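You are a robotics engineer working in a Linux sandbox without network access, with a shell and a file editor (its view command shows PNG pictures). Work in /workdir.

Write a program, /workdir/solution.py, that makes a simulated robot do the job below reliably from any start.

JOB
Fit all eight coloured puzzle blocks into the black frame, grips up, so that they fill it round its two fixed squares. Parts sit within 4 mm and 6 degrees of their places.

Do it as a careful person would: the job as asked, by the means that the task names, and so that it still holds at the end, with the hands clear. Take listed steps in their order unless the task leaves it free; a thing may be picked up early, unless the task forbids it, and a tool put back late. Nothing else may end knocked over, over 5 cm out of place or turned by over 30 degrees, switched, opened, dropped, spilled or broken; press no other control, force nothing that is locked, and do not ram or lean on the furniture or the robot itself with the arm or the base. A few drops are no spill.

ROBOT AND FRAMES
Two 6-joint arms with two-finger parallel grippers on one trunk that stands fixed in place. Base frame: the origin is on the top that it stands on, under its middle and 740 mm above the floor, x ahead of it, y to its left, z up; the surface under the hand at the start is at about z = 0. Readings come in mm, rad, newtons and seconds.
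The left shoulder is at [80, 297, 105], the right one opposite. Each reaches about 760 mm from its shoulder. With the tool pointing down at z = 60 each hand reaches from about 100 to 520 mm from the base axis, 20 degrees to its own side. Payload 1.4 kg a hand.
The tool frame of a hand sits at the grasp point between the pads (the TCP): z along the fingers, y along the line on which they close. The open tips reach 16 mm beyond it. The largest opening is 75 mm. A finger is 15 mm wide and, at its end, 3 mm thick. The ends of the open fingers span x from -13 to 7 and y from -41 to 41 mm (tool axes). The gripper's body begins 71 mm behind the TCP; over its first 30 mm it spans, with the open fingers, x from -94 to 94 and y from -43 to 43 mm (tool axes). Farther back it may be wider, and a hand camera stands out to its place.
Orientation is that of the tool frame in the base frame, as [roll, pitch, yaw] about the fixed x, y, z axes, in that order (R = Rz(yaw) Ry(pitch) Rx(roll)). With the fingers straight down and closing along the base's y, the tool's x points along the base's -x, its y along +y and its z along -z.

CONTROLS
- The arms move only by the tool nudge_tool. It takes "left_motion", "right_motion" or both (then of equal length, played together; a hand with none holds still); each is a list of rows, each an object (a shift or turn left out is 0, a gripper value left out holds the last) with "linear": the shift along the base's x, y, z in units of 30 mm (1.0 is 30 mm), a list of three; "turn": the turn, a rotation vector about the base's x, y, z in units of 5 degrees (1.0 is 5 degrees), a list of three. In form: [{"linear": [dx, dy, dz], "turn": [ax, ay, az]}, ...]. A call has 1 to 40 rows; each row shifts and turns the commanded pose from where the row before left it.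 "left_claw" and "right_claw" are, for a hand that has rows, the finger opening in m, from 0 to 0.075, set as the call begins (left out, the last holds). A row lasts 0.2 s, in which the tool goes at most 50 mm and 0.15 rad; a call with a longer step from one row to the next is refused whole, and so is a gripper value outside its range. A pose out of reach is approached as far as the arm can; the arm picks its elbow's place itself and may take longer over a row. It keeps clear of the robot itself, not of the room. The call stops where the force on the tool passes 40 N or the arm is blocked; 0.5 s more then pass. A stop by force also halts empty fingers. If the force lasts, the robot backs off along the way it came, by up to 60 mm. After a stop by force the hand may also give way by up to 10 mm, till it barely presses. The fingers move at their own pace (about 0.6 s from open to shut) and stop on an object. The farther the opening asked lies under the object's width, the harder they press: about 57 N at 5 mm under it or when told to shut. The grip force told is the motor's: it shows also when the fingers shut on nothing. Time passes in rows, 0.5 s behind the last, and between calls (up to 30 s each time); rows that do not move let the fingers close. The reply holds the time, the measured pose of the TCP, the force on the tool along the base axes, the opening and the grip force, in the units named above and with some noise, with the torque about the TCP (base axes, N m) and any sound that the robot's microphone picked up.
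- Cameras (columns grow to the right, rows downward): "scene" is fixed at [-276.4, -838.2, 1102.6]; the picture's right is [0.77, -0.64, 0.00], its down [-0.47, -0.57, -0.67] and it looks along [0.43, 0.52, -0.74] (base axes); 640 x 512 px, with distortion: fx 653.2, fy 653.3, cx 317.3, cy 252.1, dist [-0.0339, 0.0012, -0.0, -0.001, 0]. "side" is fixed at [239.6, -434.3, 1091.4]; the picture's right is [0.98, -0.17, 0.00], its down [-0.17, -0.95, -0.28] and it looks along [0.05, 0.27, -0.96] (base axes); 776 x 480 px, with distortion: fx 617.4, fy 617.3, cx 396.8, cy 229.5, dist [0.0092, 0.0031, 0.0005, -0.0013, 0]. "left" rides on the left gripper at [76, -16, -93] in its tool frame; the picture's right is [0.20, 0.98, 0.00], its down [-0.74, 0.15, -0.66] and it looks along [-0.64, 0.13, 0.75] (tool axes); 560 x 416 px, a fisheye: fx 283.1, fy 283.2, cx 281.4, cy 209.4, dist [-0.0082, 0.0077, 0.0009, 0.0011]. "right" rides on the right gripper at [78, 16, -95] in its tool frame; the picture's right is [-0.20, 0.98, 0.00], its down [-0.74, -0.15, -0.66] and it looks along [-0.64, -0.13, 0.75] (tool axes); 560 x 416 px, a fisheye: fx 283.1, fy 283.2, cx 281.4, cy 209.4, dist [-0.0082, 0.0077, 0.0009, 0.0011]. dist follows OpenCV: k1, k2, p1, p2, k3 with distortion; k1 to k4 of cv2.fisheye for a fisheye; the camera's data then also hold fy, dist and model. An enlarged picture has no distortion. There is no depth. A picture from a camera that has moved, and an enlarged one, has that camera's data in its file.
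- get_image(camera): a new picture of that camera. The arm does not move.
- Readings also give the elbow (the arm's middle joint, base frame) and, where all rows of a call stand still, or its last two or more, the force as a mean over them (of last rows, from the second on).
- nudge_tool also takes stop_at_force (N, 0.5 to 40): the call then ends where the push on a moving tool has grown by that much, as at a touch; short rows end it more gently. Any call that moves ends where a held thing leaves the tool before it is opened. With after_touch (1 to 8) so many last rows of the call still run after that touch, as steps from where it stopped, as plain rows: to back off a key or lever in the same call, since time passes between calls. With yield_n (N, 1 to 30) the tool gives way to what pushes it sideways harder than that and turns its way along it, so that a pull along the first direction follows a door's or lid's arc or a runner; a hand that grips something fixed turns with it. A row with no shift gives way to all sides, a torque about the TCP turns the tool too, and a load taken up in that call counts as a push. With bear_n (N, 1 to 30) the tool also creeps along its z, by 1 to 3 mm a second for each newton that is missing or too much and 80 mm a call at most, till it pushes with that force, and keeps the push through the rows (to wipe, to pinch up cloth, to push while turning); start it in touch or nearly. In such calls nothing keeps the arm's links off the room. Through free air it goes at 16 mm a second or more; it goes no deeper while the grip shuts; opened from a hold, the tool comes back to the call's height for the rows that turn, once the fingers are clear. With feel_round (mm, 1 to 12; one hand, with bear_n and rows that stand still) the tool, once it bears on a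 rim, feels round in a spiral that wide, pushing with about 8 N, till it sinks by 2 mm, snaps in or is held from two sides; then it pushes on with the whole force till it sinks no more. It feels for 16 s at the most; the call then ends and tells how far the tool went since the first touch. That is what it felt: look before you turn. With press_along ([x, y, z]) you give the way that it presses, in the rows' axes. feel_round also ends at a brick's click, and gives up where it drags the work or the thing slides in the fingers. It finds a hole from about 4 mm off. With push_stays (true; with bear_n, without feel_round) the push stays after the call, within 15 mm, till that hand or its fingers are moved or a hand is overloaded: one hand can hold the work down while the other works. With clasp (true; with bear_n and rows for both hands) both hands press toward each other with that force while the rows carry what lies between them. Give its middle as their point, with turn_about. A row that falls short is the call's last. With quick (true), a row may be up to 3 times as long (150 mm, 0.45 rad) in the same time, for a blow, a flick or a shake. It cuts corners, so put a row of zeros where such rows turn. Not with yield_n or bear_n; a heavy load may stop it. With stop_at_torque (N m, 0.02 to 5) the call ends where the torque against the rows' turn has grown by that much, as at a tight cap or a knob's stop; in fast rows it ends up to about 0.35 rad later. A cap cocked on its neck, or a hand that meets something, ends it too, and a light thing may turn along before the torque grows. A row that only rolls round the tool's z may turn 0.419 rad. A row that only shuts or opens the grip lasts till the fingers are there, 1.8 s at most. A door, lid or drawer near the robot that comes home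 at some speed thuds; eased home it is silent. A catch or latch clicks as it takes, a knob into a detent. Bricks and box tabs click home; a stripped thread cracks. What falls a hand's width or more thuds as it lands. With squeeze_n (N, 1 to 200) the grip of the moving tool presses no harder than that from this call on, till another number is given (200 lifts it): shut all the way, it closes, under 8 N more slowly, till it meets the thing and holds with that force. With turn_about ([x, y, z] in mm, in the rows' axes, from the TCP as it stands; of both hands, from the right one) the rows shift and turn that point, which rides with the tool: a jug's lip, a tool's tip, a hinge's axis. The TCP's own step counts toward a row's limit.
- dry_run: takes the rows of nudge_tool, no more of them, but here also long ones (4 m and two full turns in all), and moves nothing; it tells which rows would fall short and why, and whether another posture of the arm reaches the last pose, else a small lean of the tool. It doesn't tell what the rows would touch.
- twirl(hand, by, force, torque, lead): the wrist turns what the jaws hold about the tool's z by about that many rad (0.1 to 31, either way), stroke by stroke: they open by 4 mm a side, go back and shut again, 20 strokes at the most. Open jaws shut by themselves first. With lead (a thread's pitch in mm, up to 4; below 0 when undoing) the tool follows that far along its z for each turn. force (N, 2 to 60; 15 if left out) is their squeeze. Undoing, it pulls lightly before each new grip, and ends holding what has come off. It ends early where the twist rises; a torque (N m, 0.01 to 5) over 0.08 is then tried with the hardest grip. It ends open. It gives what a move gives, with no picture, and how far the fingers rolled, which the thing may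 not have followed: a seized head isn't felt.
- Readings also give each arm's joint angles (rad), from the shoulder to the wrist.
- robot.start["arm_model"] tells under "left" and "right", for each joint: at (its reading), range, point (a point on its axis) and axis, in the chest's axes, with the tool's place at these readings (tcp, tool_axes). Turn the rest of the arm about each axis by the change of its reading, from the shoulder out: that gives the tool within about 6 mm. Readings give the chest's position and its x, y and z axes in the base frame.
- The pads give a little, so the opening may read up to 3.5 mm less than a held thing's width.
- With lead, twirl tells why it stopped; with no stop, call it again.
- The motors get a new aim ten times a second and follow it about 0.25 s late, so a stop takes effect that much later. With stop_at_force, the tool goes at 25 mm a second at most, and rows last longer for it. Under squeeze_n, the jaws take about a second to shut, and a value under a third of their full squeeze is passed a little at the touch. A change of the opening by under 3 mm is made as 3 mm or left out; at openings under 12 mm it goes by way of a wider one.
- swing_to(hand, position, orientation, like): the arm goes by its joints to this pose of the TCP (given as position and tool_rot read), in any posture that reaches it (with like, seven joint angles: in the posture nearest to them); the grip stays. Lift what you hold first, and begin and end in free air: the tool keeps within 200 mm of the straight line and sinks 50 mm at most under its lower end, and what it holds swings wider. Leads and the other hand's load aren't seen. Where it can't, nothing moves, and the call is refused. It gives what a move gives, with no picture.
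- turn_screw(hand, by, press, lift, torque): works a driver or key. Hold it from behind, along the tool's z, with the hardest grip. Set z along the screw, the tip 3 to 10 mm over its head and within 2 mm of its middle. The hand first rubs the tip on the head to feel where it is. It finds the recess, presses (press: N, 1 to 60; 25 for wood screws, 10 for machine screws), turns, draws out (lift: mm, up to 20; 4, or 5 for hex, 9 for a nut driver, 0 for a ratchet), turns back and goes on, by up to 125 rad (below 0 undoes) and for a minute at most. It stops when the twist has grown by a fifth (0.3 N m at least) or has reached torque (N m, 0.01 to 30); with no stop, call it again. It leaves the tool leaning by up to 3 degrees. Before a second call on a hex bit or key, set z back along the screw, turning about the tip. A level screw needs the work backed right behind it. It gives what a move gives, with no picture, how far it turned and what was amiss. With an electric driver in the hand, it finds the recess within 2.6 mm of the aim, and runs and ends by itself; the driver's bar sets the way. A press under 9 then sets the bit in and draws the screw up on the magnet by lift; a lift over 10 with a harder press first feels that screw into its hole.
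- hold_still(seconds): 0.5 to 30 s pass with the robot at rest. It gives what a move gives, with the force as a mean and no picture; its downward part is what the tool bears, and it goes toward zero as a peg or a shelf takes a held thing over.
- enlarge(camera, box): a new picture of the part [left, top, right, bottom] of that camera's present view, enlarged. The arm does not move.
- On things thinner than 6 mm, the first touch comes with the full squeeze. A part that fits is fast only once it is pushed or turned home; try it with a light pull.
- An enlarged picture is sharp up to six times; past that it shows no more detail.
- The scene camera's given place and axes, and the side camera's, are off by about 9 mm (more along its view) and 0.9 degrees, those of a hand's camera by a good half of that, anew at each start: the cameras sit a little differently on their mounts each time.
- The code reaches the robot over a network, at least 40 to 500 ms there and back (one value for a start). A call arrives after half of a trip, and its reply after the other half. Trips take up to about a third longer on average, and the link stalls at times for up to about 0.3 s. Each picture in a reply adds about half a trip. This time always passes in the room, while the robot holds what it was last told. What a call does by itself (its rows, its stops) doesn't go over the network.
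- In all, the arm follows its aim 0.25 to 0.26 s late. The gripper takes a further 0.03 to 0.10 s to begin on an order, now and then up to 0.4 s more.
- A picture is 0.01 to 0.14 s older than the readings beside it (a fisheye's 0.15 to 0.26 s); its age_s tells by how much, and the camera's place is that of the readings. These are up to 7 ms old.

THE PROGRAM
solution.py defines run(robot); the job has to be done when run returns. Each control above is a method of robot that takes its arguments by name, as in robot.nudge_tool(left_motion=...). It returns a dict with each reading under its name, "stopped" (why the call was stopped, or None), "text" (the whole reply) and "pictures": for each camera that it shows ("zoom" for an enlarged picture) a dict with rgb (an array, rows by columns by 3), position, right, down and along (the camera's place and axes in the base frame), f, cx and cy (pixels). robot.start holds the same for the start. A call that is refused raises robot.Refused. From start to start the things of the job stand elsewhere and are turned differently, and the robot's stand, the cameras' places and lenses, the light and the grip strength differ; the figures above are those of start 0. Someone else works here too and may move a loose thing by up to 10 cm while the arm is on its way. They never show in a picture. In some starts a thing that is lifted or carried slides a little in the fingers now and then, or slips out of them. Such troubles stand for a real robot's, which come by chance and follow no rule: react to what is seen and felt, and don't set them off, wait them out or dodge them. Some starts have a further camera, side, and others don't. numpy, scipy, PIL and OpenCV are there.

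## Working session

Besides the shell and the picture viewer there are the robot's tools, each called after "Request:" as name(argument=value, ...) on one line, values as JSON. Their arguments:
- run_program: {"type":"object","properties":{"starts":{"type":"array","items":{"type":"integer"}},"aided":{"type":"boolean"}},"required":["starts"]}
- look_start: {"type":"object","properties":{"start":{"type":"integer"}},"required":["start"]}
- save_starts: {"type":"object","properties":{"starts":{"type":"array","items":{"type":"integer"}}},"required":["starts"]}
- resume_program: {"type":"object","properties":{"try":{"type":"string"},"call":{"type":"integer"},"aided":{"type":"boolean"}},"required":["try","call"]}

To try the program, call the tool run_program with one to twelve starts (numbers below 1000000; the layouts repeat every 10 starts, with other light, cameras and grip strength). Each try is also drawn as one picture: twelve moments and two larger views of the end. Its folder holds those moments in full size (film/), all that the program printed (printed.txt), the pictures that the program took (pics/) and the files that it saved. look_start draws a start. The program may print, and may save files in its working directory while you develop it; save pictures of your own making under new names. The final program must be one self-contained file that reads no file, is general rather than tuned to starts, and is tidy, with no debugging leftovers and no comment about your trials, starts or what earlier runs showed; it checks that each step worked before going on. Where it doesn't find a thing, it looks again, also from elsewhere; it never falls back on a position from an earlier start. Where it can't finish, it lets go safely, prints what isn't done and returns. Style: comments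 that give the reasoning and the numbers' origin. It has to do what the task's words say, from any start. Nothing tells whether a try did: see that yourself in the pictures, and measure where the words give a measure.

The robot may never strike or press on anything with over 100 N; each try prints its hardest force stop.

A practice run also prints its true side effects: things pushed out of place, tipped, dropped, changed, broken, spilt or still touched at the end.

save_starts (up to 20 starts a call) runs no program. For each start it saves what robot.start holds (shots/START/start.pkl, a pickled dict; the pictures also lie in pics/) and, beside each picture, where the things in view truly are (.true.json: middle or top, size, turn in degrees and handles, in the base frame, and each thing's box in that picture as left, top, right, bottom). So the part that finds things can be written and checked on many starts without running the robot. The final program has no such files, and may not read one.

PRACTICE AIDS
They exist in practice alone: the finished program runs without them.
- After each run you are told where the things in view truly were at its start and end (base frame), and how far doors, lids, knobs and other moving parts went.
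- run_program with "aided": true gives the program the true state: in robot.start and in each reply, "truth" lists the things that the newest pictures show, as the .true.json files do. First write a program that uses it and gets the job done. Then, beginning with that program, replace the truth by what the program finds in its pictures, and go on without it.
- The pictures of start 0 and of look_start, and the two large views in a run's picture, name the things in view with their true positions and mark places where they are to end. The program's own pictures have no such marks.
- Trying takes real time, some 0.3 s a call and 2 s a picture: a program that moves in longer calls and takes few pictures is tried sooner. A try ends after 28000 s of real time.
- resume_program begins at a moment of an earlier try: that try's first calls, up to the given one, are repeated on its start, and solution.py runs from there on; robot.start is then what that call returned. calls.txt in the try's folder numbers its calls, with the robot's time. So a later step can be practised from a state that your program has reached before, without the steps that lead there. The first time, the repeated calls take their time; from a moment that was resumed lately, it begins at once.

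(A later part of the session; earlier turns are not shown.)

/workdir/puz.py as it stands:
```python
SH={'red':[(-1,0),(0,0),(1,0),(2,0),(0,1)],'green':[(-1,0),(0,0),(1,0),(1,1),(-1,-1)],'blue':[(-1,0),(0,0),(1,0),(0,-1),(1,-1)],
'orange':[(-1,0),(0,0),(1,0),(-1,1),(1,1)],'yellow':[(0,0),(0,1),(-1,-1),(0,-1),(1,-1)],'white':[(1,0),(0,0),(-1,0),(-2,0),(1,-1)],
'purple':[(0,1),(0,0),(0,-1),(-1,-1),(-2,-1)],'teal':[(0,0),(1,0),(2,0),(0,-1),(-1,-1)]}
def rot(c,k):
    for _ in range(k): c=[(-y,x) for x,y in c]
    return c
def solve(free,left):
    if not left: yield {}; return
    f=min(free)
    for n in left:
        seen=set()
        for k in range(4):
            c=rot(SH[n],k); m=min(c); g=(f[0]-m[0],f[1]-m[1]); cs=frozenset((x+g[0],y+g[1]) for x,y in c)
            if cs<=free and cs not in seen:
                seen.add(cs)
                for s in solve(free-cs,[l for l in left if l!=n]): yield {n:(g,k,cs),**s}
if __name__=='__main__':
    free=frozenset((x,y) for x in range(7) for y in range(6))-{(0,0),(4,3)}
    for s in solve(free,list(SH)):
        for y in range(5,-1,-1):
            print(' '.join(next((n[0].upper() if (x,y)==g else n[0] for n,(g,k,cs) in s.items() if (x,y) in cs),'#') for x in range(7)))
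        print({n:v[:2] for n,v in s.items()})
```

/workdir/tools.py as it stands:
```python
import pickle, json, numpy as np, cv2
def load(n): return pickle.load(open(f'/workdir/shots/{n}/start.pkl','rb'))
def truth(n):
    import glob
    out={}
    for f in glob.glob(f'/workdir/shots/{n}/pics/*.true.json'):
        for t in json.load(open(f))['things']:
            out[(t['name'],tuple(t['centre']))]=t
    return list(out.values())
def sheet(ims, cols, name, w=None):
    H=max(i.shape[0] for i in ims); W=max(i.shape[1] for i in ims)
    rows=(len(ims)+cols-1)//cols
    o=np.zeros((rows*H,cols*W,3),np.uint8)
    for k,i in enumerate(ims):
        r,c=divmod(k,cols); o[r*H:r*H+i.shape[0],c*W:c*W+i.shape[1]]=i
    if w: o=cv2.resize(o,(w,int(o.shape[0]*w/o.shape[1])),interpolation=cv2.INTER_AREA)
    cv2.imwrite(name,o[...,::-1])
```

View /workdir/view/a.png

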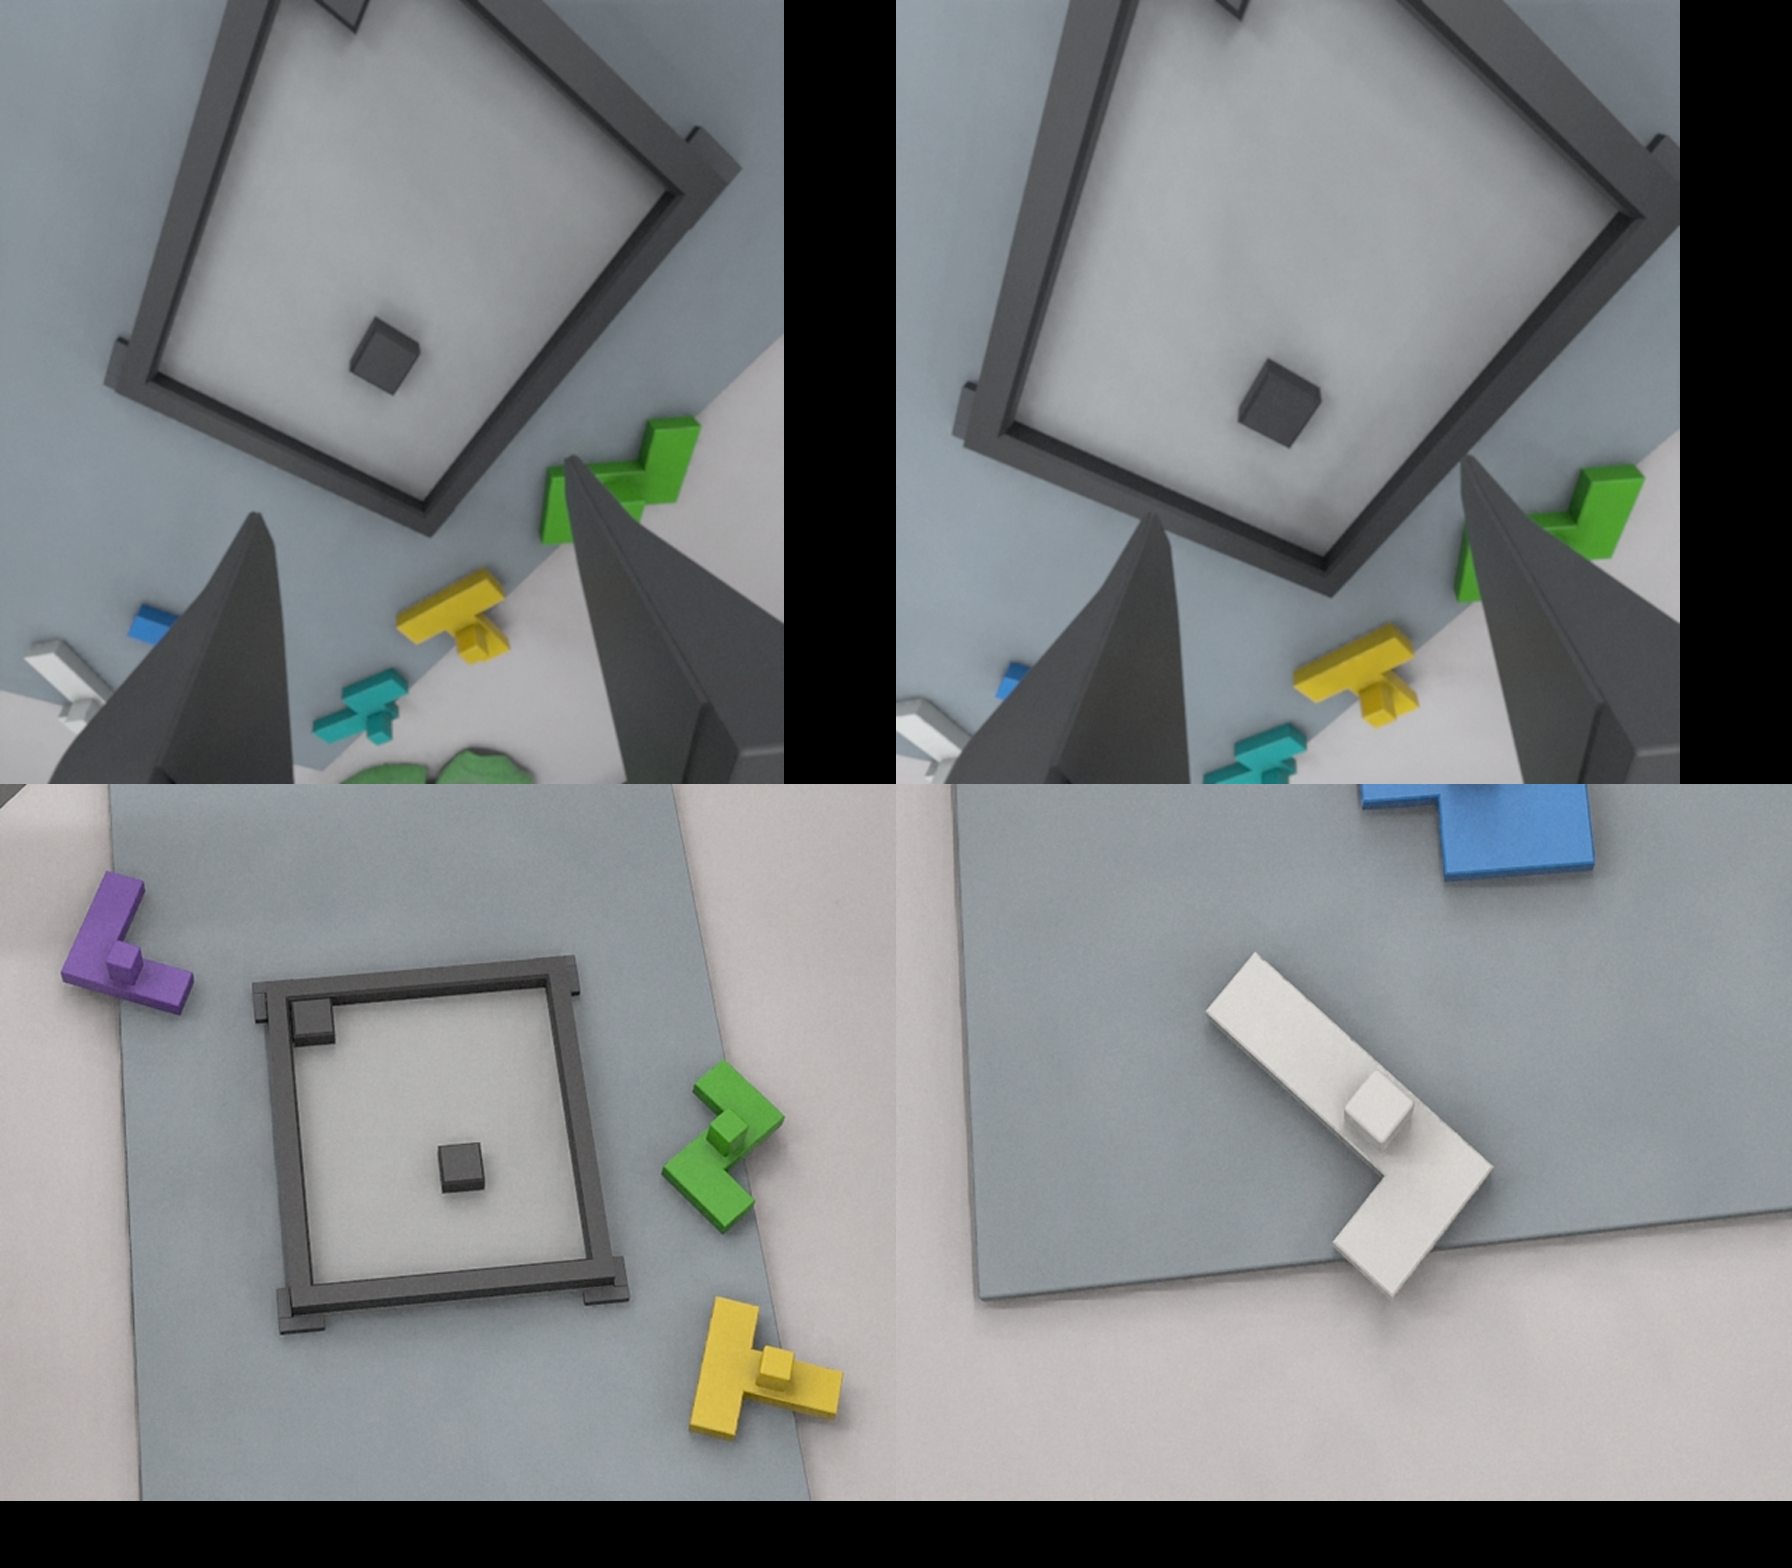

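```bash
cd /workdir; cat > vis0.py <<'EOF'
"""Prototype fitter used to measure the parts."""
import numpy as np, cv2
from scipy.spatial.transform import Rotation as Rot
from puz import SH
def pose(R=None,p=(0,0,0)):
    T=np.eye(4)
    if R is not None: T[:3,:3]=R
    T[:3,3]=p; return T
def rv(v): return Rot.from_rotvec(v).as_matrix()
def inv(T): return pose(T[:3,:3].T,-T[:3,:3].T@T[:3,3])
def app(T,X): return X@T[:3,:3].T+T[:3,3]
def tw(d): return pose(rv(d[3:]),d[:3])
class View:
    def __init__(s,p):
        s.rgb=p['rgb'].astype(np.float32); s.f=np.array([p['f'],p.get('fy',p['f'])]); s.c=np.array([p['cx'],p['cy']])
        s.model=p.get('model'); s.k=p.get('dist')
        s.pose=pose(Rot.from_matrix(np.array([p['right'],p['down'],p['along']]).T).as_matrix(),p['position'])
    def project(s,X):
        if s.model=='fisheye':
            r=np.hypot(X[...,0],X[...,1])+1e-9; t=np.arctan2(r,X[...,2]); t2=t*t; k=s.k
            return X[...,:2]*(t*(1+t2*(k[0]+t2*(k[1]+t2*(k[2]+t2*k[3]))))/r)[...,None]*s.f+s.c
        x=X[...,:2]/np.maximum(X[...,2:],1e-3)
        if s.model=='radial':
            r2=(x*x).sum(-1,keepdims=True); x=x*(1+s.k[0]*r2+s.k[1]*r2*r2)
        return x*s.f+s.c
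def outline(cells):
    """corners (grid units) of the polyomino, anticlockwise"""
    nxt={}
    for x,y in cells:
        for (dx,dy),a,b in [((0,-1),(-1,-1),(1,-1)),((1,0),(1,-1),(1,1)),((0,1),(1,1),(-1,1)),((-1,0),(-1,1),(-1,-1))]:
            if (x+dx,y+dy) not in cells: nxt[(2*x+a[0],2*y+a[1])]=(2*x+b[0],2*y+b[1])
    p=[min(nxt)]
    while nxt[p[-1]]!=p[0]: p.append(nxt[p[-1]])
    p=np.array(p,float)/2; d=np.roll(p,-1,0)-p
    return p[np.abs(d-np.roll(d,1,0)).sum(1)>0]
def prism(poly,z0,z1,counts=None,foot=-1,vertical=True):
    """samples: point, tangent, normal a (top/side), normal b"""
    out=[]; d=np.roll(poly,-1,0)-poly; L=np.linalg.norm(d,axis=1); d=d/L[:,None]; up=np.array([0,0,1.])
    for i in range(len(poly)):
        t=np.r_[d[i],0]; n=np.array([t[1],-t[0],0]); m=max(3,int(round(L[i]/20))*8); tp=np.r_[d[i-1],0]; npv=np.array([tp[1],-tp[0],0])
        for u in (np.arange(m)+.5)/m:
            q=poly[i]+d[i]*(1+(L[i]-2)*u)
            out.append((np.r_[q,z1],t,up,n)); out.append((np.r_[q,z0],t,n,up*foot))
        if vertical:
            for u in (.2,.4,.6,.8): out.append((np.r_[poly[i],z0+(z1-z0)*u],up,n,npv))
    return out
def rect(x0,y0,x1,y1): return np.array([[x0,y0],[x1,y0],[x1,y1],[x0,y1]],float)
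def block_model(name,gap=.5,th=12,gw=6.5,top=28):
    cells=SH[name]; p=outline(cells)*20; d=np.sign(np.roll(p,-1,0)-p); n=np.c_[d[:,1],-d[:,0]]
    p=p-gap*(n+np.roll(n,1,0))
    S=prism(p,0,th)+prism(rect(-gw,-gw,gw,gw),th,top,foot=1)
    B=[[(-gw,-gw,th),(gw,gw,top)]]; h=10-gap
    for a in cells:
        for dd in [(1,0),(0,1)]:
            if (a[0]+dd[0],a[1]+dd[1]) in cells: B.append([(a[0]*20-h,a[1]*20-h,0),((a[0]+dd[0])*20+h,(a[1]+dd[1])*20+h,th)])
    if name=='blue': B.append([(0,-20,0),(20,0,th)])
    return np.array(S),np.array(B,float)
def frame_model(ix=70.5,iy=60.5,ox=80.5,oy=70.5,floor=4,top=16,sq=9.5,sqtop=16):
    S=prism(rect(-ix,-iy,ix,iy)[::-1],floor,top,foot=1)+[s for s in prism(rect(-ox,-oy,ox,oy),0,top,vertical=False) if min(abs(s[0][0])-60,abs(s[0][1])-50)<0]
    B=[[(-ox,-oy,0),(-ix,oy,top)],[(ix,-oy,0),(ox,oy,top)],[(-ox,-oy,0),(ox,-iy,top)],[(-ox,iy,0),(ox,oy,top)]]
    for c in [(0,0),(4,3)]:
        x,y=c[0]*20-60,c[1]*20-50
        S+=prism(rect(x-sq,y-sq,x+sq,y+sq),floor,sqtop,foot=1); B.append([(x-sq,y-sq,floor),(x+sq,y+sq,sqtop)])
    return np.array(S),np.array(B,float)
def hidden(P,eye,B):
    d=eye-P; d=np.where(np.abs(d)<1e-9,1e-9,d)
    a=(B[None,:,0]-P[:,None])/d[:,None]; b=(B[None,:,1]-P[:,None])/d[:,None]
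    t0=np.minimum(a,b).max(2); t1=np.maximum(a,b).min(2)
    return ((t1>np.maximum(t0,0))&(t0<1)).any(1)
def match(v,T,S,B,r,minsep=3):
    eye=inv(T)[:3,3]; vis=~hidden(S[:,0]+.03*(S[:,2]+S[:,3]),eye,B)
    u=v.project(app(T,S[:,0])); t=v.project(app(T,S[:,0]+S[:,1]*.1))-u; t/=np.linalg.norm(t,axis=1)[:,None]; n=np.c_[t[:,1],-t[:,0]]
    H,W=v.rgb.shape[:2]; vis&=(u>r+2).all(1)&(u<np.array([W,H])-r-3).all(1)
    i=np.where(vis)[0]; u=u[i];n=n[i];t=t[i]
    D=u[None]-u[:,None]; dn=np.abs((D*n[:,None]).sum(2)); dt=np.abs((D*t[:,None]).sum(2))
    sep=np.where((dt<6)&(dn>.3)&(np.abs(t@t.T)>.9),dn,99).min(1)
    o=np.arange(-r-1,r+1.01,.5)
    pr=0
    for a in(-1.5,0,1.5):
        g=(u[:,None]+n[:,None]*o[None,:,None]+t[:,None]*a).astype(np.float32)
        pr=pr+cv2.remap(v.rgb,g[...,0],g[...,1],cv2.INTER_CUBIC)/3
    G=np.linalg.norm(pr[:,3:]-pr[:,:-3],axis=2); oo=(o[3:]+o[:-3])/2
    pk=(G[:,1:-1]>=G[:,2:])&(G[:,1:-1]>G[:,:-2])
    sc=G[:,1:-1]*pk*np.exp(-.5*(oo[None,1:-1]/np.minimum(r*.6,np.maximum(sep*.4,1))[:,None])**2)
    k=sc.argmax(1)+1; a=np.arange(len(k)); g0,g1,g2=G[a,k-1],G[a,k],G[a,k+1]
    off=oo[k]+.25*(g0-g2)/np.minimum(g0-2*g1+g2,-1e-6)
    ok=(sc.max(1)>5)&(sep>minsep)
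    return i[ok],(u+n*off[:,None])[ok],n[ok],np.minimum(g1[ok]/25,1)
def fit(v,T,S,B,rs=(12,12,8,8,5,5,3,3,2,2)):
    for r in rs:
        i,m,n,w=match(v,T,S,B,r,0 if r>4 else 3); P=S[i,0]
        for _ in range(4):
            f=lambda T:((v.project(app(T,P))-m)*n).sum(1)
            e=f(T); J=np.array([(f(T@tw(np.eye(6)[k]*1e-4))-e)/1e-4 for k in range(6)]).T
            W=w/(1+(e/(r*.2))**2)
            T=T@tw(np.linalg.solve(J.T@(J*W[:,None])+np.diag([.01]*3+[30]*3),-J.T@(W*e)))
    return T,e
def draw(v,T,S,B,im,z=1,col=(255,0,255)):
    vis=~hidden(S[:,0]+.03*(S[:,2]+S[:,3]),inv(T)[:3,3],B)
    for u in v.project(app(T,S[vis,0])): cv2.circle(im,tuple(int(round(x)) for x in (u+.5)*z-.5),1,col,-1)
EOF
cat > t1.py <<'EOF'
from tools import *; from vis0 import *
from scipy.optimize import least_squares
st,LOG=pickle.load(open('runs/004_start5/log.pkl','rb'))
Z=[r['pictures']['zoom'] for n,k,r in LOG if n=='enlarge']
S,B=frame_model(); F=pose(rv([0,0,-np.pi/4]),[378,-237,8])
fits=[];ims=[]
for z in [Z[16],Z[17],Z[18],Z[19]]:
    v=View(z); best=None
    for dx in range(-24,25,8):
      for dy in range(-24,25,8):
        T,e=fit(v,inv(v.pose)@pose(None,[dx,dy,0])@F,S,B,(16,12,8,5,3)); s=(np.abs(e)<1).sum()
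        if best is None or s>best[0]: best=(s,T)
    T,e=fit(v,best[1],S,B); print(best[0],len(e),np.median(np.abs(e)),(v.pose@T).round(3))
    fits.append((v,T))
names='ix iy ox oy floor top sq sqtop'.split(); g=np.array([70.5,60.5,80.5,70.5,4,16,9.5,16])
for it,r in enumerate([6,5,4,3,3,2,2]):
    S,B=frame_model(*g); M=[match(v,T,S,B,r) for v,T in fits]
    def res(x):
        S,_=frame_model(*x[:8])
        return np.concatenate([((v.project(app(T@tw(x[8+6*k:14+6*k]),S[i,0]))-m)*n).sum(1)*w for k,((v,T),(i,m,n,w)) in enumerate(zip(fits,M))]+[[(x[5]-16)*100,(x[2]+x[0]-151)*100]])
    o=least_squares(res,np.r_[g,np.zeros(6*len(fits))],loss='cauchy',f_scale=r*.15,x_scale='jac',max_nfev=8); g=o.x[:8]
    fits=[(v,T@tw(o.x[8+6*k:14+6*k])) for k,(v,T) in enumerate(fits)]; print(dict(zip(names,g.round(2).tolist())),np.median(np.abs(o.fun)))
for v,T in fits:
    im=cv2.resize((255*(v.rgb/255)**.7).astype(np.uint8),None,fx=1.4,fy=1.4); draw(v,T,S,B,im,1.4); ims.append(im)
pickle.dump([T for v,T in fits],open('t1.pkl','wb'))
sheet(ims,2,'view/a.png')
EOF
time python3 t1.py
```

```text
427 439 0.2538815040925375 [[ 7.05000e-01  7.09000e-01 -1.90000e-02  3.72409e+02]
 [-7.08000e-01  7.04000e-01  5.30000e-02 -2.40874e+02]
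 [ 5.10000e-02 -2.40000e-02  9.98000e-01 -4.54100e+00]
 [ 0.00000e+00  0.00000e+00  0.00000e+00  1.00000e+00]]
405 430 0.23044693815460052 [[ 7.08000e-01  7.06000e-01  2.10000e-02  3.69132e+02]
 [-7.06000e-01  7.09000e-01 -9.00000e-03 -2.37015e+02]
 [-2.10000e-02 -8.00000e-03  1.00000e+00  1.21740e+01]
 [ 0.00000e+00  0.00000e+00  0.00000e+00  1.00000e+00]]
322 479 0.5228280089053694 [[ 7.26000e-01  6.86000e-01  3.50000e-02  3.72313e+02]
 [-6.87000e-01  7.26000e-01  2.70000e-02 -2.34200e+02]
 [-7.00000e-03 -4.30000e-02  9.99000e-01  3.05000e+00]
 [ 0.00000e+00  0.00000e+00  0.00000e+00  1.00000e+00]]
274 447 0.5660815768901709 [[ 7.28000e-01  6.84000e-01  4.20000e-02  3.74898e+02]
 [-6.86000e-01  7.28000e-01  2.40000e-02 -2.33911e+02]
 [-1.40000e-02 -4.60000e-02  9.99000e-01  2.84700e+00]
 [ 0.00000e+00  0.00000e+00  0.00000e+00  1.00000e+00]]
{'ix': 70.57, 'iy': 60.04, 'ox': 80.43, 'oy': 70.13, 'floor': 5.83, 'top': 16.0, 'sq': 9.33, 'sqtop': 16.77} 0.3470645933433113
{'ix': 70.53, 'iy': 59.97, 'ox': 80.47, 'oy': 70.09, 'floor': 5.98, 'top': 16.0, 'sq': 9.29, 'sqtop': 16.8} 0.2989132704137311
{'ix': 70.5, 'iy': 59.97, 'ox': 80.5, 'oy': 70.07, 'floor': 5.95, 'top': 16.0, 'sq': 9.28, 'sqtop': 16.66} 0.23629376786503947
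{'ix': 70.25, 'iy': 59.81, 'ox': 80.75, 'oy': 70.01, 'floor': 6.57, 'top': 16.0, 'sq': 9.28, 'sqtop': 16.91} 0.1555904183065595
{'ix': 70.19, 'iy': 59.78, 'ox': 80.81, 'oy': 70.01, 'floor': 6.72, 'top': 16.0, 'sq': 9.25, 'sqtop': 17.05} 0.1484668348496906
{'ix': 70.15, 'iy': 59.71, 'ox': 80.85, 'oy': 69.95, 'floor': 6.89, 'top': 16.0, 'sq': 9.27, 'sqtop': 17.02} 0.1181763975726686
{'ix': 70.15, 'iy': 59.72, 'ox': 80.85, 'oy': 69.96, 'floor': 6.89, 'top': 16.0, 'sq': 9.26, 'sqtop': 17.04} 0.12054843057901946
real	1m8.764s
user	1m56.564s
sys	0m3.796s
```

View /workdir/view/a.png

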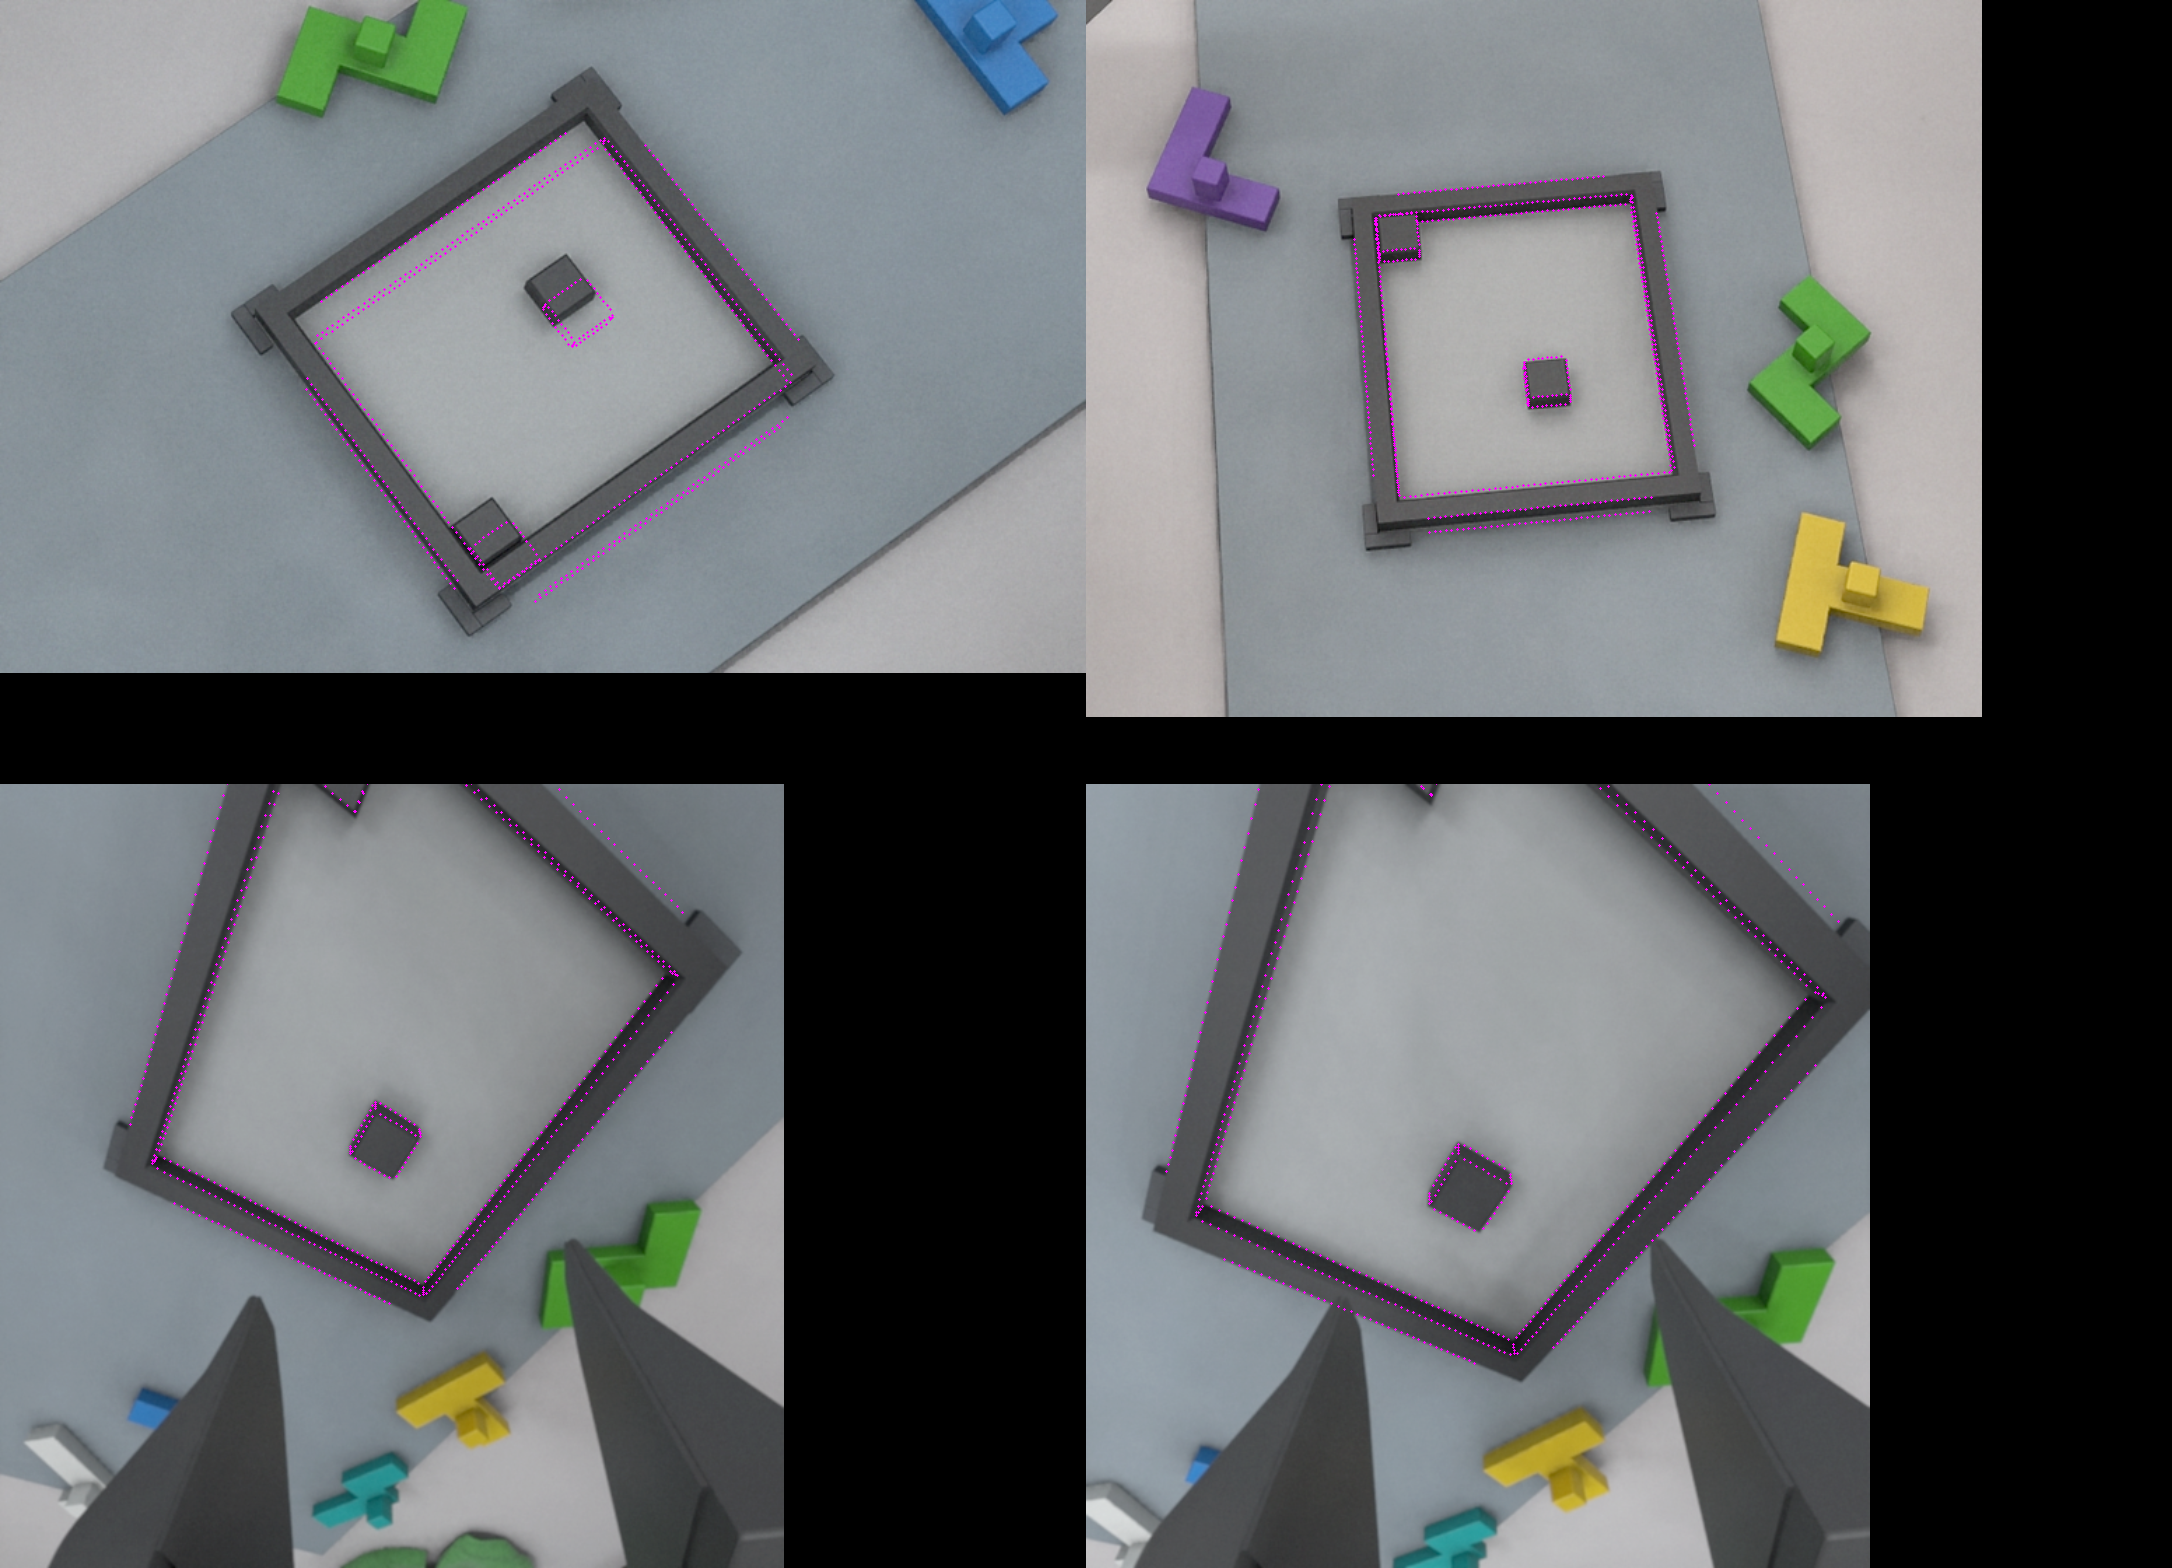

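```bash
cd /workdir; export OMP_NUM_THREADS=1 OPENBLAS_NUM_THREADS=1; python3 - <<'EOF'
import re
s=open('vis0.py').read()
s=s.replace("[s for s in prism(rect(-ox,-oy,ox,oy),0,top,vertical=False) if min(abs(s[0][0])-60,abs(s[0][1])-50)<0]","[s for s,k in zip(prism(rect(-ox,-oy,ox,oy),0,top,vertical=False),KEEP) if k]")
s=s.replace("def frame_model(","KEEP=[min(abs(s[0][0])-60,abs(s[0][1])-50)<0 for s in prism(rect(-80.5,-70.5,80.5,70.5),0,16,vertical=False)]\ndef frame_model(")
open('vis0.py','w').write(s)
s=open('t1.py').read()
s=s.replace("range(-24,25,8)","range(-16,17,8)").replace("[6,5,4,3,3,2,2]","[8,8,6,6,5,4,3,3,2,2]").replace("match(v,T,S,B,r)","match(v,T,S,B,r,2)")
open('t1.py','w').write(s)
EOF
time python3 t1.py | tail -10
```

```text
{'ix': 70.64, 'iy': 60.08, 'ox': 80.36, 'oy': 70.26, 'floor': 5.88, 'top': 16.0, 'sq': 9.38, 'sqtop': 16.71} 0.3894329743649482
{'ix': 70.67, 'iy': 60.08, 'ox': 80.33, 'oy': 70.23, 'floor': 5.85, 'top': 16.0, 'sq': 9.38, 'sqtop': 16.59} 0.31498936828235957
{'ix': 70.61, 'iy': 60.02, 'ox': 80.39, 'oy': 70.17, 'floor': 5.94, 'top': 16.0, 'sq': 9.39, 'sqtop': 16.53} 0.2836678467256053
{'ix': 70.61, 'iy': 60.04, 'ox': 80.39, 'oy': 70.19, 'floor': 5.97, 'top': 16.0, 'sq': 9.39, 'sqtop': 16.58} 0.2714372311426655
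{'ix': 70.57, 'iy': 60.02, 'ox': 80.43, 'oy': 70.15, 'floor': 5.96, 'top': 16.0, 'sq': 9.38, 'sqtop': 16.48} 0.2640460322406929
{'ix': 70.52, 'iy': 59.99, 'ox': 80.48, 'oy': 70.08, 'floor': 5.92, 'top': 16.0, 'sq': 9.35, 'sqtop': 16.4} 0.24025429128322862
{'ix': 70.43, 'iy': 59.94, 'ox': 80.57, 'oy': 70.02, 'floor': 6.02, 'top': 16.0, 'sq': 9.47, 'sqtop': 16.01} 0.17676734645527914
{'ix': 70.23, 'iy': 59.82, 'ox': 80.77, 'oy': 70.02, 'floor': 6.62, 'top': 16.0, 'sq': 9.41, 'sqtop': 16.46} 0.1699080346141752
{'ix': 70.15, 'iy': 59.77, 'ox': 80.85, 'oy': 69.98, 'floor': 6.88, 'top': 16.0, 'sq': 9.3, 'sqtop': 16.96} 0.12045141497459254
{'ix': 70.15, 'iy': 59.76, 'ox': 80.85, 'oy': 69.97, 'floor': 6.9, 'top': 16.0, 'sq': 9.29, 'sqtop': 17.02} 0.11895126161480718
real	0m48.311s
user	0m47.126s
sys	0m1.091s
```

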